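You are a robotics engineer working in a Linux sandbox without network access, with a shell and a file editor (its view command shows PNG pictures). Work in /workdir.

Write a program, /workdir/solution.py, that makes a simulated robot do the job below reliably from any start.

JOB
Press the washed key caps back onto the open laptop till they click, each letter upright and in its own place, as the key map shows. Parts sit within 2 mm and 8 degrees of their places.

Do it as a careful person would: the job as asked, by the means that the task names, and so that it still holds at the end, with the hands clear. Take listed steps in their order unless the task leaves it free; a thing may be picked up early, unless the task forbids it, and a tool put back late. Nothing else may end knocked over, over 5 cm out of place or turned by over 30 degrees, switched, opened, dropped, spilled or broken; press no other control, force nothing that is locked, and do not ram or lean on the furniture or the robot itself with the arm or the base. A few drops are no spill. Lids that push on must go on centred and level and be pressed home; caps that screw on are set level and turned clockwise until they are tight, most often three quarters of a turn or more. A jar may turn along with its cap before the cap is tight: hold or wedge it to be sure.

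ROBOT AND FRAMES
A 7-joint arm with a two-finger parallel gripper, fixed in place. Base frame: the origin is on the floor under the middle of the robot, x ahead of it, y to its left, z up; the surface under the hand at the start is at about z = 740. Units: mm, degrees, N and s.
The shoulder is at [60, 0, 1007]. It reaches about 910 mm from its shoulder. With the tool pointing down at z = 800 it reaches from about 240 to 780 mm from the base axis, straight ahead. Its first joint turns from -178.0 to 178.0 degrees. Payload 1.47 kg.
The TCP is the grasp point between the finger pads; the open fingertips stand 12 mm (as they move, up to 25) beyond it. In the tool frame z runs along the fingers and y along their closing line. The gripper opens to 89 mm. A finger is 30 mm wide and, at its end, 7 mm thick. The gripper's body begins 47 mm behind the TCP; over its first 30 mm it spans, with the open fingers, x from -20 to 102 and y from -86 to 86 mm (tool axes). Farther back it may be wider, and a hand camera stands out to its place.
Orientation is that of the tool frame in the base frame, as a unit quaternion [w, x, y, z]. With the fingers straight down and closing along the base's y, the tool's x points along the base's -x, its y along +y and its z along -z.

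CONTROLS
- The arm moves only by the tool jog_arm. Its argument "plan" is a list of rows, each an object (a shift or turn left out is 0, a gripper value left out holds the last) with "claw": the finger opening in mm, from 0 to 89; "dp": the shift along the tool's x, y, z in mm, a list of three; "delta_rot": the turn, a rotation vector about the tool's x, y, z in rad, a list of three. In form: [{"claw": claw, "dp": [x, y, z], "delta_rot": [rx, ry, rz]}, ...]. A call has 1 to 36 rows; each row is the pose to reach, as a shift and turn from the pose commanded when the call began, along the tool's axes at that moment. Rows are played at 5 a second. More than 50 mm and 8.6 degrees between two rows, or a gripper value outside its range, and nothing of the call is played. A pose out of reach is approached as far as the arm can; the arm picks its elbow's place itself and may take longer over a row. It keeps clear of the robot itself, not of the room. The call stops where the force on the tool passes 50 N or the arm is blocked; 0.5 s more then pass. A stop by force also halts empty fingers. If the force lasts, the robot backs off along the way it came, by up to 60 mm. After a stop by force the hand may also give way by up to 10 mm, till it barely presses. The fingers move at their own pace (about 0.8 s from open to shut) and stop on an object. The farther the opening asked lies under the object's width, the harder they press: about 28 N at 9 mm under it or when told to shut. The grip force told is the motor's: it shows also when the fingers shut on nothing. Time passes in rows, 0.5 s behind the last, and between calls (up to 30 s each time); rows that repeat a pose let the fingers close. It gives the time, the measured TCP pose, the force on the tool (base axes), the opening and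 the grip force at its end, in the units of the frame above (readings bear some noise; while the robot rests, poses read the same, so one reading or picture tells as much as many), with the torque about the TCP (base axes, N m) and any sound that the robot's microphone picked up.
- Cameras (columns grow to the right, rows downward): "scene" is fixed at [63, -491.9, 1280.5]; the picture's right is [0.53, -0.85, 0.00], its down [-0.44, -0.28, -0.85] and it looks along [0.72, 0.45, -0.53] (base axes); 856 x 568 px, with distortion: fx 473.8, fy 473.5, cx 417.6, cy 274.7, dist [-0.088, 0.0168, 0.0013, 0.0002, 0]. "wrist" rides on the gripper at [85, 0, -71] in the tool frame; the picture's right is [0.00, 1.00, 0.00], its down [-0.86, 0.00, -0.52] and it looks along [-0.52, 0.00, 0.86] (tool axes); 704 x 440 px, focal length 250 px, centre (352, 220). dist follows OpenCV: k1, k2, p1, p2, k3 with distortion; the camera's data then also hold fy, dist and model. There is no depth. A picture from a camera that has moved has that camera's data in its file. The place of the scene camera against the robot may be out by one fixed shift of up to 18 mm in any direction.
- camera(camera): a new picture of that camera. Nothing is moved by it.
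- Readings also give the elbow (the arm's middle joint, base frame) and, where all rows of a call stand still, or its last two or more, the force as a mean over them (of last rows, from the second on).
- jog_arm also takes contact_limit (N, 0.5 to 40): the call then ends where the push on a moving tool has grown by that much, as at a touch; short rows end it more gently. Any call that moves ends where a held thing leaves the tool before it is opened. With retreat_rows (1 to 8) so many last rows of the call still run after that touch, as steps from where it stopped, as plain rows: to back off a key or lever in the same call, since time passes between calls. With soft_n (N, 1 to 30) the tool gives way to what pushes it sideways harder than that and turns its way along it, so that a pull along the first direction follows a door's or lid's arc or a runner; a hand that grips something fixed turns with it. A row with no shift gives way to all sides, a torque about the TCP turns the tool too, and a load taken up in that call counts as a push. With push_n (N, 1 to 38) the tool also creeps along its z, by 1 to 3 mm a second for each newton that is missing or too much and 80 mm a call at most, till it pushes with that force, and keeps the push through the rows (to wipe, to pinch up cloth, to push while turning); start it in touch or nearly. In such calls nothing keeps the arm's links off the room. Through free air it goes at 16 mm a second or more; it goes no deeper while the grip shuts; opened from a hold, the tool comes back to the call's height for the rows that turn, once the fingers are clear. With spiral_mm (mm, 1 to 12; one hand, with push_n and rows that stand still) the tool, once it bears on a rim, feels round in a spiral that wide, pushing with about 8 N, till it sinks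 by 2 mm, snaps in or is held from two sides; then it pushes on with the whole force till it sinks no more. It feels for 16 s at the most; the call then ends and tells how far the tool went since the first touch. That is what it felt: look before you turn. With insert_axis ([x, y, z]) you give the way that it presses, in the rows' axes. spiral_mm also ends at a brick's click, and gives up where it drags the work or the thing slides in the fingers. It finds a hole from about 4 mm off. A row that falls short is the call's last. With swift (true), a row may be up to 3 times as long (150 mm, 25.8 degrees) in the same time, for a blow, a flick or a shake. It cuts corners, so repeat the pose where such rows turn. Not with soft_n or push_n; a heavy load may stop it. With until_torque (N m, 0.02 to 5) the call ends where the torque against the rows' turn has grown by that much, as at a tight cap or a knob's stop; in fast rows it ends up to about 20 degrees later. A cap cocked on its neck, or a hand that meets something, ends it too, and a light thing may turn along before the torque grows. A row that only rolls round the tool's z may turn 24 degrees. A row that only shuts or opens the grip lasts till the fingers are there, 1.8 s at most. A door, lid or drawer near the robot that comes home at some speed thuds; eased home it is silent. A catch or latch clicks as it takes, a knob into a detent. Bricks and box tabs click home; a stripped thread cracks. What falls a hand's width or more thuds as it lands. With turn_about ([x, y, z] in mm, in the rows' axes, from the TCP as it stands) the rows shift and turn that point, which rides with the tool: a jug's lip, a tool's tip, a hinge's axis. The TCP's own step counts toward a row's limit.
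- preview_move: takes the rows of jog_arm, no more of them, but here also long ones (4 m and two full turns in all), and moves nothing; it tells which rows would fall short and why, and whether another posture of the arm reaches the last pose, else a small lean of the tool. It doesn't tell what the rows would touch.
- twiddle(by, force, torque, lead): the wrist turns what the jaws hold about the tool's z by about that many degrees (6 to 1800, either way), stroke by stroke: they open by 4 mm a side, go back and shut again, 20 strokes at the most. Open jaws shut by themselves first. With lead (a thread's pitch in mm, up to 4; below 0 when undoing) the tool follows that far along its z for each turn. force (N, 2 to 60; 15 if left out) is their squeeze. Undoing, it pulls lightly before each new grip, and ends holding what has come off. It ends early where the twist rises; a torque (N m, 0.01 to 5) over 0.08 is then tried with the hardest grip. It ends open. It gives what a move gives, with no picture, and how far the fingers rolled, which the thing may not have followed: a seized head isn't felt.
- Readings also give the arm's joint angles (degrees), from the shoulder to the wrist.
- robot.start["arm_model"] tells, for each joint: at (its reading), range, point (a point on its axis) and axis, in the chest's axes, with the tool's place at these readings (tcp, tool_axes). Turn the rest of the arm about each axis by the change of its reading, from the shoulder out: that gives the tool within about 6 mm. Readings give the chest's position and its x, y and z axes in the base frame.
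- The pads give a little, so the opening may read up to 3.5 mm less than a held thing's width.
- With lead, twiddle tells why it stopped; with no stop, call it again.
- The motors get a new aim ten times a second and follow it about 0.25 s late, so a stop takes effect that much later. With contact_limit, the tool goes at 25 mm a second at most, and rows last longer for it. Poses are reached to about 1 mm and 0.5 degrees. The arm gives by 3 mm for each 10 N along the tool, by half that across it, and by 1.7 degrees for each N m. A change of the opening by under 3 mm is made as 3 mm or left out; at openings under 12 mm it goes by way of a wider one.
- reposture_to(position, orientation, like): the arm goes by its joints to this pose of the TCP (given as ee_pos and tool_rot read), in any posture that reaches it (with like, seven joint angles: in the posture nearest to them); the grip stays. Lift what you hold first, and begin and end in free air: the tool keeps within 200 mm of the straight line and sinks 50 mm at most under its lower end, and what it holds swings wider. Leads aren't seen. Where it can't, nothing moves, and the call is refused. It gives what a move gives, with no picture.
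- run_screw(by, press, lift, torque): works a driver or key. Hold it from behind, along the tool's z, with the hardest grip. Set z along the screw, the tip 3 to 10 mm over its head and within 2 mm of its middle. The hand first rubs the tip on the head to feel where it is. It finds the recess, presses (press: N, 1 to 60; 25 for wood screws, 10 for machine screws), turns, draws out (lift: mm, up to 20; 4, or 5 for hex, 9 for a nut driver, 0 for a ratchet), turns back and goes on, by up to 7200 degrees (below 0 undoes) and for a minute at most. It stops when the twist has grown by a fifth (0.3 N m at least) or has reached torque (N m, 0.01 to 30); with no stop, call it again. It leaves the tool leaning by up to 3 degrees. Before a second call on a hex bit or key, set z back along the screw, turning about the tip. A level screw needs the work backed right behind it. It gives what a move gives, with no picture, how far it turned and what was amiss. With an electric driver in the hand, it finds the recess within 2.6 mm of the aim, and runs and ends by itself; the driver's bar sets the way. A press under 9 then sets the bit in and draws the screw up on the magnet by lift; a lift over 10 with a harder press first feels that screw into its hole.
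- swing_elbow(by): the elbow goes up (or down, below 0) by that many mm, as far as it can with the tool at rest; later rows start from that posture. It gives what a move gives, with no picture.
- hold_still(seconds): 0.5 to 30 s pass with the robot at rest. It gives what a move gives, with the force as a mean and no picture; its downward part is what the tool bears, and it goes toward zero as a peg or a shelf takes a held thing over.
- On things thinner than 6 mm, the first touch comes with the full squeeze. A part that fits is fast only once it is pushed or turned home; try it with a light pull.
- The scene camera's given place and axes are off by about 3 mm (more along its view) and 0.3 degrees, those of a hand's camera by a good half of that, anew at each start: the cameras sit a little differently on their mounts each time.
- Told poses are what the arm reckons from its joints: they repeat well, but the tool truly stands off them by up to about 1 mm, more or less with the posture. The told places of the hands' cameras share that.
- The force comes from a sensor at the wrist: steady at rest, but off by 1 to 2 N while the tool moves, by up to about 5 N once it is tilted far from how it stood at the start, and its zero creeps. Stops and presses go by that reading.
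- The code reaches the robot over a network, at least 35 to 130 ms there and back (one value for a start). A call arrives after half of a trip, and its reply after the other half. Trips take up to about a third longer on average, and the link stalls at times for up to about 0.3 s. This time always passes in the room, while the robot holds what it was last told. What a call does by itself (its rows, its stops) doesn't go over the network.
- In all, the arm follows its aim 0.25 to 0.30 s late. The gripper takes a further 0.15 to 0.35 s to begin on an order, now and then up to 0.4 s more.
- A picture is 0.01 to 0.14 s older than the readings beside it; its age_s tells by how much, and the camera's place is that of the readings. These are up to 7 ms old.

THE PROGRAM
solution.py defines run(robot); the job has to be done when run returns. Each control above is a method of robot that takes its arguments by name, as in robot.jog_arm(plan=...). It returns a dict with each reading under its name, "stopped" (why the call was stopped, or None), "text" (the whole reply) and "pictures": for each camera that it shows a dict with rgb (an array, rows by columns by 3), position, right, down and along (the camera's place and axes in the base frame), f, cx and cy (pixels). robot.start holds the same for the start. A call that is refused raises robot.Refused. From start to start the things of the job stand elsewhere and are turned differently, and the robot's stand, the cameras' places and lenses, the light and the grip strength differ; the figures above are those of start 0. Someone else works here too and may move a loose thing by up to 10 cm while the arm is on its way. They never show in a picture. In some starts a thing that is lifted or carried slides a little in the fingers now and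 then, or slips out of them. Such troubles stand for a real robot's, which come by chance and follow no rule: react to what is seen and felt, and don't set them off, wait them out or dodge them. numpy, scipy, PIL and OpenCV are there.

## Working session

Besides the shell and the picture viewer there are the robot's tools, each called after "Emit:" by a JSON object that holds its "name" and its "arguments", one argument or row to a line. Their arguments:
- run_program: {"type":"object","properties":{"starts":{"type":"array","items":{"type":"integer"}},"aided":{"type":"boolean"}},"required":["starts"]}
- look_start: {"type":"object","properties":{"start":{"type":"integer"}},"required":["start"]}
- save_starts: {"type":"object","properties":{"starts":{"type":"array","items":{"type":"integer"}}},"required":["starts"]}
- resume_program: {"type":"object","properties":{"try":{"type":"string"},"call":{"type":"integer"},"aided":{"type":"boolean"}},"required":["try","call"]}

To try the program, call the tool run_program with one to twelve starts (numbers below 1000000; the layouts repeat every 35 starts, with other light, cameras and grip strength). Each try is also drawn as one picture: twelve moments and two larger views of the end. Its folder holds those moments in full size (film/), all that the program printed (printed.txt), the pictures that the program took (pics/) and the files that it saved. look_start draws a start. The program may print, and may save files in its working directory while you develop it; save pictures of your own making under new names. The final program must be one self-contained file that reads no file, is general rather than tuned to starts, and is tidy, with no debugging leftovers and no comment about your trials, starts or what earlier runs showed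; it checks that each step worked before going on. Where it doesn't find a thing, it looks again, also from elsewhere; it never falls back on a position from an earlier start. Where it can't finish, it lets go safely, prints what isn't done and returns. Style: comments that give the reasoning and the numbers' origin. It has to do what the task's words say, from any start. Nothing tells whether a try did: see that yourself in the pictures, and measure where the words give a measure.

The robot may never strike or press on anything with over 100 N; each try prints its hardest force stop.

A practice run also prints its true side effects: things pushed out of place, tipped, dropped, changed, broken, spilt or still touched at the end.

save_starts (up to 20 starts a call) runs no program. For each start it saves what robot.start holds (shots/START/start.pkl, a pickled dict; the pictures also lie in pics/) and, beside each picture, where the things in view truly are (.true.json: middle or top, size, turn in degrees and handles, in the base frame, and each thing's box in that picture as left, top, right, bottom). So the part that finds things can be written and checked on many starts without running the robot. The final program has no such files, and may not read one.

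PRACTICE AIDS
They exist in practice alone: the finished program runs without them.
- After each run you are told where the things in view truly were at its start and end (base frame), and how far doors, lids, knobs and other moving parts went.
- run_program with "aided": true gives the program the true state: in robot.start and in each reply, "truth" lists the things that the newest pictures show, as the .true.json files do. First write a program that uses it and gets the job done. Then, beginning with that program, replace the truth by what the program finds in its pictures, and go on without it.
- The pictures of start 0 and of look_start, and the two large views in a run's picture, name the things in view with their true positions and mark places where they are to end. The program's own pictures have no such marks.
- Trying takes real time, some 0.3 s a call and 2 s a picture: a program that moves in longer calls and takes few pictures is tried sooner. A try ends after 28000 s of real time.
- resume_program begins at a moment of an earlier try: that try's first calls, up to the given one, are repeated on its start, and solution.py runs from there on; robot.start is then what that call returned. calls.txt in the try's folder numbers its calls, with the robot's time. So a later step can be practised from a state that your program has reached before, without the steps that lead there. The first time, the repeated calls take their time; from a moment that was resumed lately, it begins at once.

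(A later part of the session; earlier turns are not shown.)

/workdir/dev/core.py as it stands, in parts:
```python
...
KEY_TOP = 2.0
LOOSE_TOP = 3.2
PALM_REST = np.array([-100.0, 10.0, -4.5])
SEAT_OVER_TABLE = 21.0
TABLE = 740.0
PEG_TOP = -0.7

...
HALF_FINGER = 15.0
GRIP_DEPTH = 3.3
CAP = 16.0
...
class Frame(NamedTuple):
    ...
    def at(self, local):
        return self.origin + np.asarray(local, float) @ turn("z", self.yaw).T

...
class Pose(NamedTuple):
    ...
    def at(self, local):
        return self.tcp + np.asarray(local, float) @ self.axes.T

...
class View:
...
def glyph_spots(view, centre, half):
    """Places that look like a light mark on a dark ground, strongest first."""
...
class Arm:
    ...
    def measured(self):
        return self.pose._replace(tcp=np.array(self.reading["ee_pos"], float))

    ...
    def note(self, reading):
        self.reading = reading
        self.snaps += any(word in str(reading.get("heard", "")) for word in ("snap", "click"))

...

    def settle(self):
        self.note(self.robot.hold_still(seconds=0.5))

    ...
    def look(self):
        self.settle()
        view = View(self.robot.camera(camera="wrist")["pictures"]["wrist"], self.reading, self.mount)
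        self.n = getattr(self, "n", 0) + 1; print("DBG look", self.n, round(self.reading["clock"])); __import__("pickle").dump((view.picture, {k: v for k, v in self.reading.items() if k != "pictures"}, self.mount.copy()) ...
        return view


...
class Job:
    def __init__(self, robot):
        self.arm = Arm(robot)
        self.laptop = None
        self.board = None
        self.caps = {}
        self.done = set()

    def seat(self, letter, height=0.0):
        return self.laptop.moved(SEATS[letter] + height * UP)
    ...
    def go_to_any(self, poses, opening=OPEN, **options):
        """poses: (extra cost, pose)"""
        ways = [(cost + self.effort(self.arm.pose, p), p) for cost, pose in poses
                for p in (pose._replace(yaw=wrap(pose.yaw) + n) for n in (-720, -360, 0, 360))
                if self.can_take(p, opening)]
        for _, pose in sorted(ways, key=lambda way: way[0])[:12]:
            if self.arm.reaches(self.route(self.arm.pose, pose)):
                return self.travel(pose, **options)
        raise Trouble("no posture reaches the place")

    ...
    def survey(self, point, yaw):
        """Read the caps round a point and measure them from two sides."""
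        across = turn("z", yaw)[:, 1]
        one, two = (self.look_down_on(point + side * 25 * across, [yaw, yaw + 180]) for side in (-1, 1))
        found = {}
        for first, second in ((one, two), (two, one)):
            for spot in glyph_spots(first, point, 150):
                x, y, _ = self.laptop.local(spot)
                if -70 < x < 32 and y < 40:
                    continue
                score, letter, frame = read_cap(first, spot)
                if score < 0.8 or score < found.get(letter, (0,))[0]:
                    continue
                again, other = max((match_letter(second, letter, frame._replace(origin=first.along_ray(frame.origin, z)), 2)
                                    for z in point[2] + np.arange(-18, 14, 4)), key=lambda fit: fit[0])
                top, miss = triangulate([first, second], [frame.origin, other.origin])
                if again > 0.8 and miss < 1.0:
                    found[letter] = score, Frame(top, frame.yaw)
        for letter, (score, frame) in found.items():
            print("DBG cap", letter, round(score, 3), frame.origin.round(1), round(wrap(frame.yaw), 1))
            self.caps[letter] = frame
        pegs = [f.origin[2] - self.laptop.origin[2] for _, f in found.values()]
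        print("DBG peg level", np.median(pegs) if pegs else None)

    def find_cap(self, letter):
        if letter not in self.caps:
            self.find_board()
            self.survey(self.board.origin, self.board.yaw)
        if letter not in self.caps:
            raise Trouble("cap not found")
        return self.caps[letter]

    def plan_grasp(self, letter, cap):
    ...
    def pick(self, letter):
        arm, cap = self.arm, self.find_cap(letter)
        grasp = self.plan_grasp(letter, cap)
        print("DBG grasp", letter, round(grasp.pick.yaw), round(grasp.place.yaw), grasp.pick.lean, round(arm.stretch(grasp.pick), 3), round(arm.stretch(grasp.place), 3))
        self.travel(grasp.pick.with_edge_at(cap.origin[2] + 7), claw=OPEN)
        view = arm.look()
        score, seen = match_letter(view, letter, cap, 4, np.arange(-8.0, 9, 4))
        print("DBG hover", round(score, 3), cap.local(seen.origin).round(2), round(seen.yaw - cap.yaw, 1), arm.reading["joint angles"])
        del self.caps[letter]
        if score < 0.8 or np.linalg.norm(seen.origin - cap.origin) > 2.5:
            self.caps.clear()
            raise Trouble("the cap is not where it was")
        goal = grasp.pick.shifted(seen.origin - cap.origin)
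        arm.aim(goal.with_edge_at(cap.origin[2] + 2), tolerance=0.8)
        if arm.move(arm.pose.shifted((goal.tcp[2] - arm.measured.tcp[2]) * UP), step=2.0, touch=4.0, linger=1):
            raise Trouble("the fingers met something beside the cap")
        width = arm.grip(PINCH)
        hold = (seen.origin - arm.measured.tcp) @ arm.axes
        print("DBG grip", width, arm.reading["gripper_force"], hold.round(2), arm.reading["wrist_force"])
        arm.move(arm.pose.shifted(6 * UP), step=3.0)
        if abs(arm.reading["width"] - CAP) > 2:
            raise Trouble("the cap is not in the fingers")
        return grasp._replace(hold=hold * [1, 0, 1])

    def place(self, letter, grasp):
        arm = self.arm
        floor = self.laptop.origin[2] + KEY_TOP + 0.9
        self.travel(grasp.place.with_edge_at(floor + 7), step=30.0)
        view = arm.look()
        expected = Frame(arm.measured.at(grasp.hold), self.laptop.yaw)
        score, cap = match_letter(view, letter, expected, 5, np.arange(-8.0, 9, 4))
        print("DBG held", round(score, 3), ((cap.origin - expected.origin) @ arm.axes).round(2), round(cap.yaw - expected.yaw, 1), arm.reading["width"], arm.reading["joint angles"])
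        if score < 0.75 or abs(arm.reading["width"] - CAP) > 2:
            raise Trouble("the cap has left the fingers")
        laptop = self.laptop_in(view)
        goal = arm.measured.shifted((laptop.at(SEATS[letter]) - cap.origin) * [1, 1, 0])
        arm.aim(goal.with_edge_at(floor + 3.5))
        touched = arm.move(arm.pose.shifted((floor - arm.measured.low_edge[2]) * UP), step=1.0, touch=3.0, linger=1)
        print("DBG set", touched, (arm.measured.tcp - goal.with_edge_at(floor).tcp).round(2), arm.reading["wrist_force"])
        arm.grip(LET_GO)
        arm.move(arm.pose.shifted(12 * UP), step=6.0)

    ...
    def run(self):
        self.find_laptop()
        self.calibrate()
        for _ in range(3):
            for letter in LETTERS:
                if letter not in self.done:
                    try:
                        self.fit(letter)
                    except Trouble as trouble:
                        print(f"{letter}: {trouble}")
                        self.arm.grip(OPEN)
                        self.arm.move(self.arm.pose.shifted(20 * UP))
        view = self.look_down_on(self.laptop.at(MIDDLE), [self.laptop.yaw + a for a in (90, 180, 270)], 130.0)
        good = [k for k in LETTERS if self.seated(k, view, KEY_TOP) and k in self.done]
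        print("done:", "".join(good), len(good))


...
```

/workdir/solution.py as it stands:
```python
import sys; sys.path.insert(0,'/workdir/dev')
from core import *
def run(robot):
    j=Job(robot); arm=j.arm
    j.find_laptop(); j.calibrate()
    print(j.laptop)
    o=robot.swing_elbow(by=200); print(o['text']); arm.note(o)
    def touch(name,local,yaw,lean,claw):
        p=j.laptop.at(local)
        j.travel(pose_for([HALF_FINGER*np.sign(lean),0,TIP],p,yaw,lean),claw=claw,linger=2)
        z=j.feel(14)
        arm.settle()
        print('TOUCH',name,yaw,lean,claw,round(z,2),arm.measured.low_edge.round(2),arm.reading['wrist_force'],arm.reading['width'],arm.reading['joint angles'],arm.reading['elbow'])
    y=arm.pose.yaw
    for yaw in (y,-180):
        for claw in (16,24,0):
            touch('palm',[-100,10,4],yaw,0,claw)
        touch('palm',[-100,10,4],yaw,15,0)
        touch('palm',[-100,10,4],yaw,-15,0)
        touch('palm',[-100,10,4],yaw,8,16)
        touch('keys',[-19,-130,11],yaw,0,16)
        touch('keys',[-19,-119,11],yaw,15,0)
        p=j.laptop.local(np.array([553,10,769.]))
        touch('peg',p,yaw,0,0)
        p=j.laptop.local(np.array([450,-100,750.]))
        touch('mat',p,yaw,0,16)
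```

```bash
cd /workdir; grep -v "DBG feel" runs/009_start0/printed.txt | head -50
```

```text
DBG keyboard 0.6162927746772766 Frame(origin=array([ 611.58417256, -212.62541344,  761.        ]), yaw=np.float64(-0.1073806113613558))
DBG look 1 6
DBG crosses 15
DBG fit [ 6.32950e+02 -1.77315e+02  7.59069e+02 -9.70000e-02  0.00000e+00
 -0.00000e+00 -0.00000e+00  1.00000e-03  0.00000e+00  0.00000e+00] [ 0.  0. -0.] 0.37
DBG look 2 9
DBG look 3 13
DBG look 4 18
DBG seen [15, 15, 15]
DBG fit [ 6.31828e+02 -1.75482e+02  7.59752e+02 -3.10000e-02  2.15000e+00
 -1.19900e+00  5.00000e-03  2.00000e-03 -1.00000e-03 -0.00000e+00] [ 0.01  0.06 -0.02 -0.07 -0.07  0.03  0.06  0.01 -0.  ] 0.44
DBG touch error -0.5522888061514095
Frame(origin=array([ 631.8275361 , -175.48184106,  759.2       ]), yaw=np.float64(-0.030702205301008027))
clock: 25.8
ee_pos: [532.0, -165.1, 779.2]
tool_rot: [0.0, -0.707, 0.707, -0.001]
wrist_force: [-0.6, -0.4, 2.0]
moment: [0.01, 0.07, 0.04]
width: 16.0
gripper_force: 0.2
joint angles: [0.2, 23.8, -19.7, 121.5, 13.1, 36.6, 61.5]
elbow: [223.1, -17.1, 1254.9]
out of reach, approached as far as the arm can: row 1
chest position: [-0.1, -0.1, 1007.0]
chest axes: [[1.0, 0.0, 0.0001], [0.0, 1.0, 0.0], [-0.0001, 0.0, 1.0]]
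TOUCH palm -270.09719745725914 0 16 754.7 [ 531.4 -165.1  754.7] [-0.4, 0.1, 2.4] 16.0 [0.3, 23.7, -19.8, 121.6, 13.2, 36.6, 61.4] [223.1, -16.9, 1255.0]
TOUCH palm -270.09719745725914 0 24 754.7 [ 531.7 -165.1  754.7] [-0.2, 0.2, 2.6] 24.0 [0.3, 23.8, -19.9, 121.5, 13.3, 36.7, 61.4] [223.0, -17.0, 1254.9]
TOUCH palm -270.09719745725914 0 0 753.9 [ 531.4 -165.4  753.9] [-0.8, 0.3, 2.4] 0.0 [0.3, 23.8, -19.8, 121.6, 13.3, 36.5, 61.3] [223.9, -17.0, 1255.0]
TOUCH palm -270.09719745725914 15 0 753.75 [ 531.79 -165.75  753.75] [-0.7, 0.7, 2.9] 0.0 [-9.6, 26.0, -14.6, 115.5, 27.4, 48.6, 47.0] [229.8, -42.1, 1248.2]
TOUCH palm -270.09719745725914 -15 0 753.95 [ 532.01 -165.15  753.95] [-0.8, 0.2, 2.3] 0.0 [12.4, 24.2, -28.8, 125.1, -6.1, 30.1, 81.5] [224.0, 10.1, 1254.8]
TOUCH palm -270.09719745725914 8 16 754.65 [ 532.08 -165.04  754.65] [-0.5, 0.5, 2.5] 15.6 [-4.8, 24.2, -16.2, 119.0, 20.9, 42.4, 54.3] [223.9, -28.1, 1254.0]
TOUCH keys -270.09719745725914 0 16 763.5 [ 612.7 -305.7  763.5] [0.3, 0.1, 2.3] 16.0 [-14.3, 44.9, -19.4, 84.7, 16.9, 53.3, 51.6] [290.0, -77.0, 1180.1]
TOUCH keys -270.09719745725914 15 0 762.45 [ 612.89 -294.15  762.45] [0.0, 0.6, 2.6] 0.0 [-22.6, 48.4, -13.3, 75.6, 24.5, 67.1, 46.3] [289.0, -107.9, 1162.9]
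TOUCH peg -270.09719745725914 0 0 759.7 [552.9  10.5 759.7] [0.5, 0.6, 2.2] 0.0 [16.2, 21.6, -15.1, 123.0, 9.4, 36.6, 84.8] [213.0, 30.1, 1261.1]
TOUCH mat -270.09719745725914 0 16 740.7 [450.6 -99.7 740.7] [-0.9, 0.6, 2.3] 15.6 [7.7, 11.6, -20.9, 142.9, 9.2, 26.6, 69.1] [168.0, -4.0, 1284.1]
TOUCH palm -180 0 16 754.7 [ 531.3 -165.3  754.7] [-0.9, 0.7, 2.3] 16.0 [-9.2, 22.8, -10.2, 121.5, 6.6, 36.3, -23.9] [216.9, -35.0, 1257.0]
TOUCH palm -180 0 24 754.8 [ 531.3 -165.5  754.8] [-0.5, 0.9, 2.7] 24.0 [-9.3, 22.8, -10.2, 121.6, 6.6, 36.2, -23.9] [217.1, -34.9, 1257.1]
TOUCH palm -180 0 0 753.9 [ 531.6 -165.5  753.9] [-0.3, 0.6, 2.3] 0.0 [-9.4, 22.8, -10.1, 121.8, 6.6, 35.8, -23.9] [217.9, -35.0, 1256.9]
TOUCH palm -180 15 0 753.95 [ 531.75 -165.5   753.95] [-1.1, 0.5, 2.6] 0.0 [-7.4, 30.0, -11.6, 107.6, 1.4, 57.4, -19.0] [248.0, -35.2, 1235.1]
TOUCH palm -180 -15 0 754.05 [ 531.75 -165.2   754.05] [-0.4, 0.5, 2.3] 0.0 [-16.2, 18.9, -2.3, 132.4, 20.9, 15.3, -37.7] [198.0, -42.0, 1267.1]
TOUCH palm -180 8 16 754.75 [ 531.84 -165.7   754.75] [-0.9, 0.3, 2.6] 16.0 [-8.3, 25.0, -11.1, 116.1, 3.0, 46.9, -20.8] [226.8, -35.1, 1251.1]
TOUCH keys -180 0 16 763.3 [ 612.8 -305.5  763.3] [0.6, -0.2, 2.4] 16.0 [-21.3, 43.6, -9.9, 84.9, 8.7, 52.3, -33.9] [280.0, -96.0, 1184.1]
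TOUCH keys -180 15 0 762.45 [ 612.85 -294.3   762.45] [-0.7, 0.7, 2.5] 0.0 [-18.6, 53.1, -12.3, 66.5, 3.1, 74.4, -28.2] [308.0, -95.0, 1142.2]
TOUCH peg -180 0 0 759.3 [553.7  10.2 759.3] [0.6, 0.3, 2.7] 0.0 [6.4, 21.0, -5.3, 122.9, 3.1, 36.3, -0.9] [213.2, 11.9, 1261.8]
TOUCH mat -180 0 16 740.8 [450.  -99.7 740.8] [-0.7, 0.4, 2.5] 16.0 [-3.4, 10.9, -10.4, 143.1, 4.4, 26.3, -17.3] [165.1, -16.1, 1285.0]
```

```bash
cd /workdir; python3 - <<'E'
s=open('dev/core.py').read()
s=s.replace("PALM_REST = np.array([-100.0, 10.0, -4.5])","PALM_REST = np.array([-100.0, 10.0, -6.7])")
s=s.replace("PEG_TOP = -0.7","PEG_TOP = -1.1")
s=s.replace("GRIP_DEPTH = 3.3","GRIP_DEPTH = 3.2")
s=s.replace('''            self.survey(self.board.origin, self.board.yaw)
''','''            for end in (-40, 40):
                self.survey(self.board.at([end, 0, 0]), self.board.yaw)
''')
s=s.replace("if score < 0.8 or score < found.get(letter, (0,))[0]:","if score < 0.92 or score < found.get(letter, (0,))[0]:")
s=s.replace("if again > 0.8 and miss < 1.0:","if again > 0.9 and miss < 1.0:")
s=s.replace("for spot in glyph_spots(first, point, 150):","for spot in glyph_spots(first, point, 90):")
s=s.replace('''    def settle(self):''','''    def raise_elbow(self):
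        if abs(self.reading["joint angles"][2]) > 35:
            self.note(self.robot.swing_elbow(by=250))
            print("DBG elbow", self.reading["joint angles"], self.reading["elbow"], (self.measured.tcp - self.pose.tcp).round(1))

    def settle(self):''')
s=s.replace('''        ways = [(cost + self.effort''','''        self.arm.raise_elbow()
        ways = [(cost + self.effort''')
s=s.replace('''        grasp = self.plan_grasp(letter, cap)
''','''        arm.raise_elbow()
        grasp = self.plan_grasp(letter, cap)
''')
s=s.replace('''        view = View(self.robot.camera(camera="wrist")["pictures"]["wrist"], self.reading, self.mount)
''','''        shot = self.robot.camera(camera="wrist")
        view = View(shot["pictures"]["wrist"], self.reading, self.mount)
        self.reading["truth"] = shot.get("truth")  # DBG
''')
s=s.replace("floor = self.laptop.origin[2] + KEY_TOP + 0.9","floor = self.laptop.origin[2] + KEY_TOP + 0.7")
s=s.replace('''        print("done:", "".join(good), len(good))''','''        print("\\n" * 40, "done:", "".join(good), len(good), self.log)''')
s=s.replace('''                        print(f"{letter}: {trouble}")
''','''                        print(f"{letter}: {trouble}")
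                        self.log.append(f"{letter}: {trouble}")  # DBG
''')
s=s.replace('''        self.done = set()
''','''        self.done = set()
        self.log = []  # DBG
''')
open('dev/core.py','w').write(s)
E
cp dev/core.py solution.py
```

```text
(no output)
```

Emit:
{"name": "run_program", "arguments": {
  "starts": [1,2,3,24],
  "aided": true
}}

```text
start 1: the program ran to its end; ended at 495 s after 454 calls; force stops 0; side effects: none; picture: runs/010_start1/film.png
truly, at the start (base frame, mm): key cap middle [587.0, 15.0, 757.0], turned -96.0 degrees; key cap middle [543.0, -18.0, 757.0], turned -96.0 degrees; key cap middle [583.0, -23.0, 757.0], turned -96.0 degrees; key cap middle [658.0, -69.0, 757.0], turned -6.0 degrees; key cap middle [663.0, -32.0, 757.0], turned -96.0 degrees; key cap middle [706.0, 2.0, 757.0], turned -96.0 degrees; key cap middle [667.0, 6.0, 757.0], turned -96.0 degrees; key cap middle [579.0, -61.0, 757.0], turned -96.0 degrees; key cap middle [623.0, -27.0, 757.0], turned -6.0 degrees; key cap middle [627.0, 11.0, 757.0], turned -96.0 degrees; key cap middle [539.0, -56.0, 757.0], turned -96.0 degrees; key cap middle [702.0, -36.0, 757.0], turned 174.0 degrees; key cap middle [547.0, 19.0, 757.0], turned -6.0 degrees; key cap middle [619.0, -65.0, 757.0], turned 174.0 degrees; key cap middle [698.0, -74.0, 757.0], turned -96.0 degrees; white drying board middle [623.0, -27.0, 749.0], turned -96.0 degrees
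truly, at the end (base frame, mm): key cap middle [632.0, -175.0, 760.0], turned -91.0 degrees; key cap middle [632.0, -194.0, 760.0], turned -91.0 degrees; key cap middle [632.0, -213.0, 760.0], turned -90.0 degrees; key cap middle [632.0, -232.0, 760.0], turned -90.0 degrees; key cap middle [632.0, -251.0, 760.0], turned -90.0 degrees; key cap middle [613.0, -180.0, 760.0], turned -90.0 degrees; key cap middle [613.0, -199.0, 760.0], turned -91.0 degrees; key cap middle [613.0, -218.0, 760.0], turned -90.0 degrees; key cap middle [613.0, -237.0, 760.0], turned -90.0 degrees; key cap middle [613.0, -256.0, 760.0], turned -89.0 degrees; key cap middle [594.0, -190.0, 760.0], turned -90.0 degrees; key cap middle [594.0, -209.0, 760.0], turned -90.0 degrees; key cap middle [594.0, -228.0, 760.0], turned -91.0 degrees; key cap middle [594.0, -247.0, 760.0], turned -91.0 degrees; key cap middle [698.0, -68.0, 754.0], turned -100.0 degrees; open laptop middle [651.0, -275.0, 814.0], turned -90.0 degrees
85] [-0.5, 0.4, 2.0] snap
DBG grasp B -188 -180 0.0 0.872 0.804
DBG look 57 448
DBG hover 0.88 [ 0.62 -0.08  0.  ] 4.7 [-13.6, 44.9, 9.7, 81.9, -8.3, 53.9, 5.9]
DBG grip 16.3 16.7 [-0.08  0.5  22.  ] [-0.1, 0.3, 0.9]
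B: the arm stopped short (stopped in row 2: the held thing left the tool; the commanded pose is now the measured one)
DBG look 58 458
DBG board 0.8027207851409912 Frame(origin=array([621.68184638, -25.57568631, 760.7       ]), yaw=np.float64(-6.298890381649002))
DBG look 59 461
DBG look 60 464
DBG peg level None
DBG look 61 467
DBG look 62 470
DBG peg level None
B: cap not found
DBG look 63 476
DBG board 0.7815374135971069 Frame(origin=array([621.66992296, -25.36997499, 760.7       ]), yaw=np.float64(-6.3479893153537805))
DBG look 64 479
DBG look 65 482
DBG peg level None
DBG look 66 485
DBG look 67 488
DBG peg level None
B: cap not found
DBG look 68 495
DBG marks 15 [-0.8  -0.23  0.  ] [0.17 0.18 0.  ]
DBG seated Q 0.978 [0.2  0.02 0.  ] -0.3
DBG marks 15 [-0.8  -0.23  0.  ] [0.17 0.18 0.  ]
DBG seated W 0.97 [-0.13  0.35  0.  ] -2.5
DBG marks 15 [-0.8  -0.23  0.  ] [0.17 0.18 0.  ]
DBG seated E 0.978 [-0.01  0.07  0.  ] 0.9
DBG marks 15 [-0.8  -0.23  0.  ] [0.17 0.18 0.  ]
DBG seated R 0.974 [0.15 0.03 0.  ] 1.3
DBG marks 15 [-0.8  -0.23  0.  ] [0.17 0.18 0.  ]
DBG seated T 0.97 [-0.07 -0.17  0.  ] 0.4
DBG marks 15 [-0.8  -0.23  0.  ] [0.17 0.18 0.  ]
DBG seated A 0.986 [-0.06 -0.32  0.  ] 0.3
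DBG marks 15 [-0.8  -0.23  0.  ] [0.17 0.18 0.  ]
DBG seated S 0.972 [ 0.03 -0.07  0.  ] -2.9
DBG marks 15 [-0.8  -0.23  0.  ] [0.17 0.18 0.  ]
DBG seated D 0.968 [-0.24  0.33  0.  ] -2.1
DBG marks 15 [-0.8  -0.23  0.  ] [0.17 0.18 0.  ]
DBG seated F 0.976 [ 0.26 -0.05  0.  ] -0.2
DBG marks 15 [-0.8  -0.23  0.  ] [0.17 0.18 0.  ]
DBG seated G 0.973 [0.12 0.01 0.  ] 0.0
DBG marks 15 [-0.8  -0.23  0.  ] [0.17 0.18 0.  ]
DBG seated Z 0.969 [-0.11  0.14  0.  ] 1.7
DBG marks 15 [-0.8  -0.23  0.  ] [0.17 0.18 0.  ]
DBG seated X 0.979 [ 0.2  -0.39  0.  ] -0.2
DBG marks 15 [-0.8  -0.23  0.  ] [0.17 0.18 0.  ]
DBG seated C 0.982 [ 0.41 -0.02  0.  ] -3.7
DBG marks 15 [-0.8  -0.23  0.  ] [0.17 0.18 0.  ]
DBG seated V 0.981 [-0.13 -0.3   0.  ] -1.1
DBG marks 15 [-0.8  -0.23  0.  ] [0.17 0.18 0.  ]
DBG seated B 0.879 [-3.85 -2.81  0.  ] -2.2








































 done: QWERTASDFGZXCV 14 ['B: the arm stopped short (stopped in row 2: the held thing left the tool; the commanded pose is now the measured one)', 'B: cap not found', 'B: cap not found']

start 2: the program ran to its end; ended at 733 s after 672 calls; force stops 0; side effects: none; picture: runs/010_start2/film.png
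truly, at the start (base frame, mm): key cap middle [514.0, 80.0, 757.0], turned -76.0 degrees; key cap middle [484.0, 34.0, 757.0], turned -76.0 degrees; key cap middle [523.0, 43.0, 757.0], turned -76.0 degrees; key cap middle [610.0, 25.0, 757.0], turned 14.0 degrees; key cap middle [601.0, 62.0, 757.0], turned -76.0 degrees; key cap middle [631.0, 108.0, 757.0], turned -76.0 degrees; key cap middle [592.0, 99.0, 757.0], turned -76.0 degrees; key cap middle [532.0, 6.0, 757.0], turned -76.0 degrees; key cap middle [562.0, 53.0, 757.0], turned 14.0 degrees; key cap middle [553.0, 90.0, 757.0], turned -76.0 degrees; key cap middle [493.0, -3.0, 757.0], turned -76.0 degrees; key cap middle [640.0, 72.0, 757.0], turned -166.0 degrees; key cap middle [476.0, 71.0, 757.0], turned 14.0 degrees; key cap middle [571.0, 16.0, 757.0], turned -166.0 degrees; key cap middle [649.0, 35.0, 757.0], turned -76.0 degrees; white drying board middle [562.0, 53.0, 749.0], turned -76.0 degrees
truly, at the end (base frame, mm): key cap middle [632.0, -125.0, 760.0], turned -88.0 degrees; key cap middle [632.0, -144.0, 760.0], turned -90.0 degrees; key cap middle [632.0, -163.0, 760.0], turned -91.0 degrees; key cap middle [632.0, -182.0, 760.0], turned -91.0 degrees; key cap middle [632.0, -201.0, 760.0], turned -90.0 degrees; key cap middle [613.0, -168.0, 760.0], turned -89.0 degrees; key cap middle [613.0, -206.0, 760.0], turned -91.0 degrees; key cap middle [492.0, 0.0, 757.0], turned -77.0 degrees; key cap middle [594.0, -159.0, 760.0], turned -90.0 degrees; key cap middle [594.0, -178.0, 760.0], turned -90.0 degrees; key cap middle [594.0, -196.0, 761.0], turned -90.0 degrees; key cap middle [594.0, -216.0, 760.0], turned -90.0 degrees; open laptop middle [651.0, -225.0, 814.0], turned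 -90.0 degrees; white drying board middle [562.0, 53.0, 749.0], turned -77.0 degrees; key map middle [963.0, -196.0, 873.0], turned -92.0 degrees
 -0.25  0.  ] [0.18 0.16 0.  ]
DBG seated E 0.939 [-0.13 -0.01  0.  ] -0.6
DBG marks 14 [-0.55 -0.25  0.  ] [0.18 0.16 0.  ]
DBG seated R 0.931 [-0.02  0.03  0.  ] 0.4
DBG marks 14 [-0.55 -0.25  0.  ] [0.18 0.16 0.  ]
DBG seated T 0.954 [-0.1   0.05  0.  ] -0.6
DBG marks 14 [-0.55 -0.25  0.  ] [0.18 0.16 0.  ]
DBG seated A 0.637 [-3.71 -4.27  0.  ] 2.1
DBG marks 14 [-0.55 -0.25  0.  ] [0.18 0.16 0.  ]
DBG seated S 0.757 [-3.45 -4.25  0.  ] 5.2
DBG marks 14 [-0.55 -0.25  0.  ] [0.18 0.16 0.  ]
DBG seated D 0.939 [0.05 0.07 0.  ] 2.7
DBG marks 14 [-0.55 -0.25  0.  ] [0.18 0.16 0.  ]
DBG seated F 0.786 [-4.27 -3.71  0.  ] -3.0
DBG marks 14 [-0.55 -0.25  0.  ] [0.18 0.16 0.  ]
DBG seated G 0.921 [0.12 0.06 0.  ] -0.3
DBG marks 14 [-0.55 -0.25  0.  ] [0.18 0.16 0.  ]
DBG seated Z 0.662 [-2.72 -4.    0.  ] 0.4
DBG marks 14 [-0.55 -0.25  0.  ] [0.18 0.16 0.  ]
DBG seated X 0.918 [ 0.16 -0.4   0.  ] -0.4
DBG marks 14 [-0.55 -0.25  0.  ] [0.18 0.16 0.  ]
DBG seated C 0.906 [0.36 0.04 0.  ] -2.6
DBG marks 14 [-0.55 -0.25  0.  ] [0.18 0.16 0.  ]
DBG seated V 0.915 [-0.21 -0.08  0.  ] 0.3
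DBG marks 14 [-0.55 -0.25  0.  ] [0.18 0.16 0.  ]
DBG seated B 0.913 [-0.3   0.04  0.  ] 0.1








































 done: QWERTDGXCB 10 ['W: the cap is not in the fingers', 'E: the cap is not in the fingers', 'R: the cap is not in the fingers', 'T: the cap is not in the fingers', 'A: the arm stopped short (stopped in row 2: the held thing left the tool; the commanded pose is now the measured one)', 'S: the arm stopped short (stopped in row 3: the held thing left the tool; the commanded pose is now the measured one)', 'F: the cap is not in the fingers', 'Z: the cap is not in the fingers', 'V: the arm stopped short (stopped in row 12: the held thing left the tool; the commanded pose is now the measured one)', 'B: the cap is not in the fingers', 'R: the arm stopped short (stopped in row 3: the held thing left the tool; the commanded pose is now the measured one)', 'T: the arm stopped short (stopped in row 3: the held thing left the tool; the commanded pose is now the measured one)', 'A: cap not found', 'S: the cap is not where it was', 'F: the cap is not in the fingers', 'Z: the cap is not where it was', 'V: cap not found', 'B: the arm stopped short (stopped in row 2: the held thing left the tool; the commanded pose is now the measured one)', 'A: cap not found', 'S: the cap is not where it was', 'F: cap not found', 'Z: the cap is not where it was', 'V: cap not found']

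start 3: the program crashed; ended at 406 s after 527 calls; force stops 0; side effects: none; picture: runs/010_start3/film.png
truly, at the start (base frame, mm): key cap middle [483.0, 31.0, 757.0], turned -92.0 degrees; key cap middle [441.0, -5.0, 757.0], turned -92.0 degrees; key cap middle [481.0, -7.0, 757.0], turned -92.0 degrees; key cap middle [559.0, -48.0, 757.0], turned -2.0 degrees; key cap middle [561.0, -10.0, 757.0], turned -92.0 degrees; key cap middle [603.0, 26.0, 757.0], turned -92.0 degrees; key cap middle [563.0, 28.0, 757.0], turned -92.0 degrees; key cap middle [479.0, -45.0, 757.0], turned -92.0 degrees; key cap middle [521.0, -8.0, 757.0], turned -2.0 degrees; key cap middle [523.0, 30.0, 757.0], turned -92.0 degrees; key cap middle [439.0, -43.0, 757.0], turned -92.0 degrees; key cap middle [601.0, -12.0, 757.0], turned 178.0 degrees; key cap middle [443.0, 33.0, 757.0], turned -2.0 degrees; key cap middle [519.0, -46.0, 757.0], turned 178.0 degrees; key cap middle [599.0, -50.0, 757.0], turned -92.0 degrees; white drying board middle [521.0, -8.0, 749.0], turned -92.0 degrees
truly, at the end (base frame, mm): key cap middle [632.0, -175.0, 760.0], turned -91.0 degrees; key cap middle [632.0, -194.0, 760.0], turned -89.0 degrees; key cap middle [632.0, -213.0, 760.0], turned -90.0 degrees; key cap middle [559.0, -48.0, 757.0], turned -2.0 degrees; key cap middle [561.0, -10.0, 757.0], turned -92.0 degrees; key cap middle [613.0, -180.0, 760.0], turned -92.0 degrees; key cap middle [613.0, -199.0, 760.0], turned -90.0 degrees; key cap middle [613.0, -218.0, 760.0], turned -90.0 degrees; key cap middle [521.0, -8.0, 757.0], turned -2.0 degrees; key cap middle [522.0, 30.0, 757.0], turned -92.0 degrees; key cap middle [594.0, -190.0, 760.0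], turned -90.0 degrees; key cap middle [594.0, -209.0, 760.0], turned -90.0 degrees; key cap middle [594.0, -228.0, 760.0], turned -88.0 degrees; key cap middle [594.0, -247.0, 760.0], turned -89.0 degrees; key cap middle [599.0, -50.0, 757.0], turned -92.0 degrees; open laptop middle [651.0, -275.0, 814.0], turned -90.0 degrees
[0.1, -0.4, -0.3]
DBG look 39 369
DBG marks 12 [-0.3  -0.22  0.  ] [0.13 0.21 0.  ]
DBG seated V 0.928 [-0.37 -0.38  0.  ] 2.0
DBG elbow [-52.4, 72.7, 70.2, 61.4, 113.8, -70.2, -175.7] [273.0, -196.1, 1077.1] [-0.1 -0.  -0.6]
DBG press 9.0 1 [0.21 0.03 0.85] [-0.2, 0.0, 0.7] snap
DBG elbow [-54.1, 70.6, 67.4, 65.9, 115.8, -64.1, -174.6] [265.0, -200.9, 1085.0] [-0.5  0.1 -0.5]
B: no grasp reaches both the cap and its seat
DBG elbow [-54.0, 69.4, 68.6, 64.8, 116.6, -66.2, -175.3] [265.1, -199.0, 1092.0] [-0.6  0.2 -0.5]
R: no grasp reaches both the cap and its seat
DBG elbow [-53.7, 68.4, 69.7, 63.2, 117.4, -68.4, -176.1] [265.1, -196.0, 1098.1] [-0.5  0.2 -0.9]
T: no grasp reaches both the cap and its seat
DBG elbow [-54.1, 69.7, 75.4, 61.7, 113.4, -72.8, -175.5] [264.9, -196.2, 1096.0] [-0.3  0.1 -0.6]
F: no grasp reaches both the cap and its seat
DBG elbow [-53.7, 71.1, 80.8, 59.6, 109.5, -77.3, -175.4] [267.0, -194.8, 1093.9] [ 0.   0.8 -0.9]
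G: no grasp reaches both the cap and its seat
DBG elbow [-52.9, 73.8, 88.8, 56.9, 103.0, -83.2, -175.4] [272.1, -193.0, 1088.2] [ 0.2  0.5 -0.6]
B: no grasp reaches both the cap and its seat
DBG elbow [-51.2, 77.1, 98.7, 53.8, 94.3, -89.9, -175.7] [277.9, -188.9, 1080.0] [-1.3 -1.5 -1. ]
R: no grasp reaches both the cap and its seat
Traceback (most recent call last):
  File "solution.py", line 718, in run
    self.fit(letter)
    ~~~~~~~~^^^^^^^^
  File "solution.py", line 705, in fit
    self.place(letter, self.pick(letter))
                       ~~~~~~~~~^^^^^^^^
  File "solution.py", line 643, in pick
    grasp = self.plan_grasp(letter, cap)
  File "solution.py", line 638, in plan_grasp
    raise Trouble("no grasp reaches both the cap and its seat")
<run_path>.Trouble: no grasp reaches both the cap and its seat

During handling of the above exception, another exception occurred:

Traceback (most recent call last):
  File "solution.py", line 730, in run
    Job(robot).run()
    ~~~~~~~~~~~~~~^^
  File "solution.py", line 723, in run
    self.arm.move(self.arm.pose.shifted(20 * UP))
    ~~~~~~~~~~~~~^^^^^^^^^^^^^^^^^^^^^^^^^^^^^^^^
  File "solution.py", line 373, in move
    raise Trouble(f"the arm stopped short ({stopped or 'out of reach'})")
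<run_path>.Trouble: the arm stopped short (out of reach)

start 24: the program ran to its end; ended at 428 s after 451 calls; force stops 0; side effects: none; picture: runs/010_start24/film.png
truly, at the start (base frame, mm): key cap middle [706.0, -11.0, 757.0], turned -104.0 degrees; key cap middle [658.0, -38.0, 757.0], turned -104.0 degrees; key cap middle [697.0, -48.0, 757.0], turned -104.0 degrees; key cap middle [766.0, -104.0, 757.0], turned -14.0 degrees; key cap middle [774.0, -67.0, 757.0], turned -104.0 degrees; key cap middle [822.0, -39.0, 757.0], turned -104.0 degrees; key cap middle [783.0, -30.0, 757.0], turned -104.0 degrees; key cap middle [688.0, -85.0, 757.0], turned -104.0 degrees; key cap middle [736.0, -57.0, 757.0], turned -14.0 degrees; key cap middle [744.0, -20.0, 757.0], turned -104.0 degrees; key cap middle [649.0, -75.0, 757.0], turned -104.0 degrees; key cap middle [813.0, -76.0, 757.0], turned 166.0 degrees; key cap middle [667.0, -2.0, 757.0], turned -14.0 degrees; key cap middle [727.0, -94.0, 757.0], turned 166.0 degrees; key cap middle [804.0, -113.0, 757.0], turned -104.0 degrees; kit tray middle [655.0, 210.0, 757.0], turned -90.0 degrees
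truly, at the end (base frame, mm): key cap middle [682.0, -225.0, 760.0], turned -90.0 degrees; key cap middle [682.0, -244.0, 760.0], turned -90.0 degrees; key cap middle [696.0, -47.0, 757.0], turned -102.0 degrees; key cap middle [659.0, -159.0, 743.0], turned 169.0 degrees; key cap middle [682.0, -301.0, 760.0], turned -91.0 degrees; key cap middle [663.0, -230.0, 760.0], turned -90.0 degrees; key cap middle [663.0, -249.0, 760.0], turned -90.0 degrees; key cap middle [688.0, -84.0, 757.0], turned -104.0 degrees; key cap middle [663.0, -287.0, 760.0], turned -90.0 degrees; key cap middle [744.0, -20.0, 757.0], turned -102.0 degrees; key cap middle [644.0, -240.0, 760.0], turned -90.0 degrees; key cap middle [644.0, -259.0, 760.0], turned -90.0 degrees; key cap middle [644.0, -278.0, 760.0], turned -90.0 degrees; key cap middle [726.0, -94.0, 757.0], turned 168.0 degrees; key cap middle [644.0, -316.0, 760.0], turned -88.0 degrees; open laptop middle [701.0, -325.0, 814.0], turned -90.0 degrees
ks 13 [-0.14  0.11  0.  ] [0.23 0.14 0.  ]
DBG seated B 0.98 [-0.3  -0.09  0.  ] 2.5
DBG press 9.0 1 [ 0.1  -0.1   1.05] [-0.3, 0.0, 1.5] snap
E: no posture reaches the place
R: no posture reaches the place
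D: no posture reaches the place
G: no posture reaches the place
V: no posture reaches the place
E: no posture reaches the place
R: no posture reaches the place
D: no posture reaches the place
G: no posture reaches the place
V: no posture reaches the place
DBG look 45 428
DBG marks 15 [0.37 0.14 0.  ] [0.17 0.17 0.  ]
DBG seated Q 0.965 [0.08 0.24 0.  ] -0.2
DBG marks 15 [0.37 0.14 0.  ] [0.17 0.17 0.  ]
DBG seated W 0.959 [-0.05  0.4   0.  ] -0.1
DBG marks 15 [0.37 0.14 0.  ] [0.17 0.17 0.  ]
DBG seated E 0.821 [-4. -4.  0.] 1.7
DBG marks 15 [0.37 0.14 0.  ] [0.17 0.17 0.  ]
DBG seated R 0.811 [-4.   -3.08  0.  ] 0.6
DBG marks 15 [0.37 0.14 0.  ] [0.17 0.17 0.  ]
DBG seated T 0.965 [-0.09 -0.06  0.  ] -1.5
DBG marks 15 [0.37 0.14 0.  ] [0.17 0.17 0.  ]
DBG seated A 0.96 [-0.11 -0.15  0.  ] 0.1
DBG marks 15 [0.37 0.14 0.  ] [0.17 0.17 0.  ]
DBG seated S 0.974 [ 0.02 -0.01  0.  ] 0.3
DBG marks 15 [0.37 0.14 0.  ] [0.17 0.17 0.  ]
DBG seated D 0.773 [-4.   -3.38  0.  ] -2.9
DBG marks 15 [0.37 0.14 0.  ] [0.17 0.17 0.  ]
DBG seated F 0.953 [0.07 0.06 0.  ] 0.1
DBG marks 15 [0.37 0.14 0.  ] [0.17 0.17 0.  ]
DBG seated G 0.777 [-4.2  -2.65  0.  ] -2.7
DBG marks 15 [0.37 0.14 0.  ] [0.17 0.17 0.  ]
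DBG seated Z 0.971 [-0.29  0.37  0.  ] 0.3
DBG marks 15 [0.37 0.14 0.  ] [0.17 0.17 0.  ]
DBG seated X 0.949 [ 0.05 -0.24  0.  ] 0.4
DBG marks 15 [0.37 0.14 0.  ] [0.17 0.17 0.  ]
DBG seated C 0.939 [ 0.36 -0.    0.  ] -0.4
DBG marks 15 [0.37 0.14 0.  ] [0.17 0.17 0.  ]
DBG seated V 0.765 [-2.85 -4.36  0.  ] 12.0
DBG marks 15 [0.37 0.14 0.  ] [0.17 0.17 0.  ]
DBG seated B 0.947 [-0.27 -0.1   0.  ] 2.2








































 done: QWTASFZXCB 10 ['E: the cap is not in the fingers', 'R: the arm stopped short (stopped in row 8: the held thing left the tool; the commanded pose is now the measured one)', 'D: the cap is not in the fingers', 'G: the cap is not in the fingers', 'V: the cap is not in the fingers', 'E: no posture reaches the place', 'R: no posture reaches the place', 'D: no posture reaches the place', 'G: no posture reaches the place', 'V: no posture reaches the place', 'E: no posture reaches the place', 'R: no posture reaches the place', 'D: no posture reaches the place', 'G: no posture reaches the place', 'V: no posture reaches the place']
```

```bash
cd /workdir; for s in 2 24; do echo == $s; grep -E "fit|touch|peg level|hover|grip|held|^[A-Z]:|grasp|DBG set" runs/010_start$s/printed.txt | cut -c1-170 | head -75; done
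```

```text
== 2
DBG fit [ 6.31957e+02 -1.23887e+02  7.60453e+02 -5.30000e-02  0.00000e+00
DBG fit [ 6.32143e+02 -1.25675e+02  7.59466e+02 -6.40000e-02 -8.74000e-01
DBG touch error 2.2344690438417274
DBG peg level -0.7407468353685545
DBG peg level -0.625290496494074
DBG grasp Q -165 -180 0.0 0.594 0.787
DBG hover 0.903 [0.02 0.06 0.  ] 0.0 [161.9, -16.9, -152.2, 130.2, -13.3, 35.4, 4.9]
DBG grip 16.8 16.7 [-0.56 -0.13 21.09] [-0.2, -0.1, -0.1]
DBG held 0.87 [ 0.59 -0.05  0.  ] 1.2 16.5 [140.6, -38.7, -147.9, 98.5, -25.8, 50.2, 3.7]
DBG set False [-0.33  0.45 -0.6 ] [-0.2, 0.0, 0.4]
DBG grasp W -167 -180 0.0 0.539 0.793
DBG hover 0.866 [0.79 0.13 0.  ] 1.3 [139.7, -13.6, -136.2, 137.5, -16.9, 33.8, 3.9]
DBG grip 11.9 0.1 [-0.93  0.17 23.54] [0.3, 0.1, 3.9]
W: the cap is not in the fingers
DBG grasp E -165 -180 0.0 0.6 0.801
DBG hover 0.9 [0.15 0.31 0.  ] -1.6 [144.8, -20.6, -139.6, 128.7, -21.8, 37.4, 5.6]
DBG grip 11.9 0.1 [-0.65 -1.27 23.39] [-0.3, -0.6, 3.5]
E: the cap is not in the fingers
DBG grasp R -165 -270 0.0 0.731 0.809
DBG hover 0.943 [ 0.18 -1.05  0.  ] -0.8 [152.2, -33.4, -146.4, 108.2, -25.0, 45.9, 4.2]
DBG grip 11.2 0.0 [-0.36 -0.15 23.21] [-1.2, -0.1, 4.9]
R: the cap is not in the fingers
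DBG grasp T -167 -180 0.0 0.722 0.819
DBG hover 0.898 [0.99 0.39 0.  ] 2.8 [151.9, -34.0, -141.9, 109.5, -28.5, 46.2, 12.6]
DBG grip 11.6 0.1 [-5.800e-01 -1.000e-02  2.333e+01] [-0.1, 0.1, 3.1]
T: the cap is not in the fingers
DBG grasp A -167 -180 0.0 0.778 0.76
DBG hover 0.894 [1.27 0.63 0.  ] 1.6 [163.8, -38.1, -148.5, 100.0, -25.2, 49.2, 14.1]
DBG grip 16.8 16.7 [ 0.03 -0.12 21.54] [-0.4, 0.2, 0.1]
A: the arm stopped short (stopped in row 2: the held thing left the tool; the commanded pose is now the measured one)
DBG grasp S -169 -180 0.0 0.717 0.767
DBG hover 0.915 [1.32 0.29 0.  ] 8.0 [156.3, -33.2, -142.6, 110.3, -27.6, 45.7, 17.9]
S: the arm stopped short (stopped in row 3: the held thing left the tool; the commanded pose is now the measured one)
DBG grasp D -164 -180 0.0 0.611 0.775
DBG hover 0.904 [ 0.89 -0.03  0.  ] -2.1 [145.5, -20.2, -144.7, 127.5, -19.4, 37.2, -1.3]
DBG grip 16.8 16.6 [-1.000e-02  8.000e-02  2.124e+01] [-0.1, 0.1, 0.6]
DBG held 0.852 [ 0.2  -0.23  0.  ] 1.8 16.8 [136.7, -36.9, -149.3, 100.8, -24.1, 48.7, -1.4]
DBG set False [ 0.07  0.02 -0.2 ] [-0.1, 0.1, 0.3]
DBG grasp F -169 -270 0.0 0.661 0.784
DBG hover 0.955 [ 0.42 -0.96  0.  ] 3.4 [148.9, -27.1, -141.6, 119.5, -25.3, 41.5, 12.8]
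DBG grip 9.9 0.9 [-0.48  0.15 22.98] [-0.5, 0.3, 3.0]
F: the cap is not in the fingers
DBG grasp G -169 -180 0.0 0.656 0.794
DBG hover 0.914 [0.6  0.43 0.  ] 4.1 [152.9, -26.6, -141.5, 120.4, -25.2, 41.1, 16.8]
DBG grip 16.5 16.6 [ 0.35 -0.12 20.86] [-0.1, 0.4, 0.4]
DBG held 0.88 [0.27 0.06 0.  ] 1.7 16.5 [132.0, -39.9, -146.9, 97.1, -26.9, 50.9, -3.6]
DBG set False [-0.14  0.2   1.  ] [-0.4, 0.3, 0.5]
DBG grasp Z -167 -180 0.0 0.551 0.735
DBG hover 0.897 [ 0.98 -0.25  0.  ] 2.6 [129.4, -16.7, -130.9, 135.8, -22.3, 35.1, 2.5]
DBG grip 11.9 0.8 [-1.000e-02  4.500e-01  2.251e+01] [0.7, -1.1, 3.2]
Z: the cap is not in the fingers
DBG grasp X -166 -90 0.0 0.782 0.743
DBG hover 0.857 [-0.62  0.89  0.  ] -1.2 [153.5, -42.0, -139.8, 98.4, -33.0, 52.3, 13.7]
DBG grip 16.5 16.5 [ 0.04 -0.69 21.13] [-0.2, 0.4, 0.1]
DBG held 0.862 [-0.04  0.08  0.  ] -0.8 16.5 [117.9, -43.9, -126.5, 104.9, -43.5, 54.2, -78.8]
DBG set False [0.34 0.18 0.4 ] [-0.3, 0.6, 0.2]
DBG grasp C -74 -180 0.0 0.533 0.751
DBG hover 0.886 [ 1.4  -0.56  0.  ] 2.3 [136.6, -15.0, -128.3, 138.2, -21.3, 34.2, -80.6]
DBG grip 16.5 16.7 [ 1.000e-02 -3.200e-01  2.152e+01] [-0.1, 0.1, 0.2]
DBG held 0.872 [-0.3   0.18  0.  ] 2.0 16.5 [136.9, -33.2, -152.4, 105.5, -20.9, 46.1, -4.5]
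DBG set False [ 0.5   0.34 -0.  ] [0.0, 0.4, 0.3]
DBG grasp V -167 -90 0.0 0.671 0.761
DBG hover 0.869 [-0.84  1.1   0.  ] -2.2 [142.3, -29.3, -138.7, 117.7, -28.0, 43.1, 7.9]
DBG grip 16.5 16.7 [ 0.14 -0.4  21.41] [-0.3, 0.3, 0.2]
V: the arm stopped short (stopped in row 12: the held thing left the tool; the commanded pose is now the measured one)
DBG grasp B -80 -90 0.0 0.791 0.772
DBG hover 0.901 [0.18 1.39 0.  ] 1.5 [151.2, -42.6, -140.9, 96.5, -32.2, 53.0, -77.0]
DBG grip 11.9 0.1 [-0.03 -0.34 23.53] [0.1, -0.2, 3.2]
B: the cap is not in the fingers
DBG peg level -1.1157293272952984
DBG peg level -0.9546368182968195
DBG grasp W -167 -180 0.0 0.538 0.793
DBG hover 0.88 [ 0.37 -0.21  0.  ] -0.3 [147.2, -11.9, -143.2, 137.9, -13.2, 33.2, 1.5]
DBG grip 16.5 16.6 [9.10e-01 1.00e-02 2.16e+01] [-0.2, 0.1, 0.5]
DBG held 0.838 [-0.17 -0.33  0.  ] 1.4 16.5 [141.0, -38.9, -150.3, 97.0, -23.8, 50.6, 0.5]
== 24
DBG fit [ 6.82408e+02 -2.26250e+02  7.59491e+02  9.80000e-02  0.00000e+00
DBG fit [ 6.81408e+02 -2.25705e+02  7.59002e+02  9.10000e-02 -3.36000e-01
DBG touch error 2.3984099556387264
DBG peg level -0.3385569950224294
DBG peg level 0.07500918185348837
DBG grasp Q -190 -180 0.0 0.878 0.903
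DBG hover 0.951 [ 0.64 -0.05  0.  ] -0.8 [10.3, 46.5, -15.6, 80.0, 13.6, 55.2, 1.1]
DBG grip 16.4 16.4 [ 0.41  0.21 21.2 ] [-0.1, 0.2, 0.1]
DBG held 0.914 [-0.02  0.04  0.  ] 1.3 16.4 [-10.5, 49.7, -14.2, 73.5, 12.8, 58.5, -26.6]
DBG set False [ 0.21 -0.42 -0.3 ] [0.1, 0.0, 0.3]
DBG grasp W -191 -180 0.0 0.807 0.913
DBG hover 0.932 [ 0.12 -0.09  0.  ] -1.5 [8.8, 37.4, -14.9, 95.7, 12.1, 48.3, -0.2]
DBG grip 16.4 17.1 [-0.06  0.03 21.63] [0.0, 0.3, 0.2]
DBG held 0.891 [-0.24 -0.07  0.  ] 1.0 16.4 [-13.0, 50.7, -12.9, 71.6, 11.5, 58.7, -27.4]
DBG set True [ 0.56  0.19 -0.6 ] [0.1, 0.4, 0.5]
DBG grasp E -192 -180 0.0 0.867 0.924
DBG hover 0.955 [0.68 0.01 0.  ] 0.4 [5.5, 44.7, -13.2, 82.4, 11.7, 54.4, 1.4]
DBG grip 12.0 0.1 [-0.09 -0.15 23.02] [-0.1, 0.3, 3.2]
E: the cap is not in the fingers
DBG grasp R -193 -270 -8.0 0.935 0.917
DBG hover 0.959 [-0.67 -1.05  0.  ] 0.4 [-0.6, 56.1, -12.7, 64.0, 12.3, 53.3, -1.0]
DBG grip 16.4 16.3 [-6.370e+00  1.000e-02  2.121e+01] [0.0, 0.1, 0.3]
R: the arm stopped short (stopped in row 8: the held thing left the tool; the commanded pose is now the measured one)
DBG grasp T -194 -180 -8.0 0.942 0.907
DBG hover 0.941 [ 0.93 -0.33  0.  ] 1.3 [2.7, 57.5, -13.6, 61.6, 12.7, 54.3, 2.8]
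DBG grip 16.4 16.5 [-7.32 -0.38 21.33] [-0.1, 0.0, 0.3]
DBG held 0.794 [0.23 0.29 0.03] 4.5 16.4 [-20.4, 50.5, -9.3, 72.8, 13.8, 50.3, -34.3]
DBG set False [-0.02  0.5  -0.45] [0.0, -0.1, 0.3]
DBG grasp A -192 -180 -15.0 0.966 0.791
DBG hover 0.953 [ 1.12 -0.04  0.  ] -0.8 [4.5, 63.7, -14.0, 52.7, 12.4, 50.0, 5.1]
DBG grip 16.4 16.4 [-6.84 -0.55 21.35] [0.1, -0.1, 0.4]
DBG held 0.937 [0.45 0.39 0.12] 1.3 16.4 [-15.5, 37.3, -7.4, 98.2, 18.9, 32.0, -35.9]
DBG set False [-0.3   0.28 -0.45] [-0.1, -0.1, 0.1]
DBG grasp S -194 -180 -8.0 0.953 0.846
DBG hover 0.954 [ 0.94 -0.19  0.  ] 1.7 [5.4, 59.0, -13.4, 58.9, 11.9, 55.1, 6.6]
DBG grip 16.4 16.2 [-6.66 -0.55 21.4 ] [0.1, 0.0, 0.2]
DBG held 0.867 [-0.25  0.31 -0.03] 1.5 16.4 [-16.0, 42.4, -9.2, 87.4, 13.4, 43.9, -31.6]
DBG set False [0.11 0.42 0.55] [0.0, 0.0, 0.2]
DBG grasp D -196 -180 0.0 0.859 0.9
DBG hover 0.956 [ 0.77 -0.61  0.  ] 4.1 [3.2, 43.6, -14.3, 84.7, 12.3, 53.0, 1.6]
DBG grip 11.6 0.2 [-0.9   0.07 23.84] [-0.4, -0.2, 3.3]
D: the cap is not in the fingers
DBG grasp F -193 -270 0.0 0.927 0.913
DBG hover 0.947 [-0.12 -0.97  0.  ] 0.6 [2.8, 53.4, -12.4, 67.0, 11.6, 60.7, 2.9]
DBG grip 16.4 16.1 [-0.49  0.12 21.38] [0.1, -0.1, 0.4]
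DBG held 0.926 [ 0.3  -0.32  0.  ] 2.4 16.4 [-8.6, 53.4, -26.8, 70.7, 24.5, 61.4, 52.3]
DBG set False [-0.06 -0.05 -0.5 ] [0.6, -1.0, 0.5]
DBG grasp G -281 -270 0.0 0.938 0.926
DBG hover 0.956 [ 0.09 -0.28  0.  ] -2.3 [12.4, 57.2, -24.6, 63.4, 23.1, 63.8, 88.8]
DBG grip 12.0 0.1 [-0.35  0.81 23.77] [0.2, 0.0, 2.8]
G: the cap is not in the fingers
DBG grasp Z -285 -270 0.0 0.798 0.856
DBG hover 0.965 [-0.26 -0.32  0.  ] 1.1 [17.2, 39.6, -29.5, 96.5, 24.5, 50.2, 82.0]
DBG grip 16.4 16.4 [ 0.16 -0.36 21.23] [0.0, 0.1, 0.4]
DBG held 0.95 [0.43 0.41 0.  ] 0.4 16.4 [-2.4, 45.7, -26.9, 84.4, 23.1, 55.5, 54.7]
DBG set False [-0.86 -0.16  0.1 ] [0.2, 0.0, 0.2]
DBG grasp X -373 -270 15.0 0.956 0.912
DBG hover 0.967 [ 0.03 -0.21  0.  ] 0.1 [13.4, 66.8, -38.2, 55.2, 40.2, 53.6, 172.4]
DBG grip 16.4 16.8 [ 6.94 -0.04 21.13] [0.1, -0.2, 0.3]
DBG held 0.932 [ 0.35  0.2  -0.09] -0.5 16.4 [-15.7, 51.5, -20.0, 70.3, 30.6, 70.9, 47.5]
DBG set False [ 0.34 -0.02 -0.05] [-0.1, 0.0, 0.3]
DBG grasp C -281 -360 0.0 0.818 0.88
DBG hover 0.93 [0.13 0.23 0.  ] -8.0 [20.3, 40.8, -25.2, 92.8, 20.9, 51.1, 88.1]
DBG grip 16.4 16.8 [-0.19  0.64 20.77] [0.0, 0.2, 0.2]
DBG held 0.875 [ 0.09 -0.05  0.  ] 0.2 16.4 [1.0, 52.9, -39.1, 78.0, 34.9, 61.3, 136.0]
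DBG set False [-0.3  -0.52  0.2 ] [0.0, 0.2, 0.2]
DBG grasp V -371 -270 0.0 0.92 0.893
DBG hover 0.961 [ 0.11 -0.35  0.  ] -2.1 [2.7, 52.9, -17.1, 68.8, 15.8, 60.4, 175.3]
DBG grip 11.6 0.2 [ 0.24 -0.18 23.06] [0.4, 0.0, 2.5]
V: the cap is not in the fingers
DBG grasp B -375 -360 15.0 0.949 0.825
DBG hover 0.96 [ 0.02 -0.6   0.  ] 2.5 [5.8, 62.7, -26.3, 58.0, 27.1, 49.6, 175.6]
DBG grip 16.4 16.9 [ 7.01 -0.18 21.3 ] [0.1, 0.1, 0.2]
DBG held 0.944 [ 0.69  0.25 -0.18] -0.1 16.4 [-13.2, 43.2, -21.0, 90.0, 34.1, 40.0, 127.9]
DBG set False [-0.31  0.35  0.45] [-0.1, -0.2, 0.4]
```

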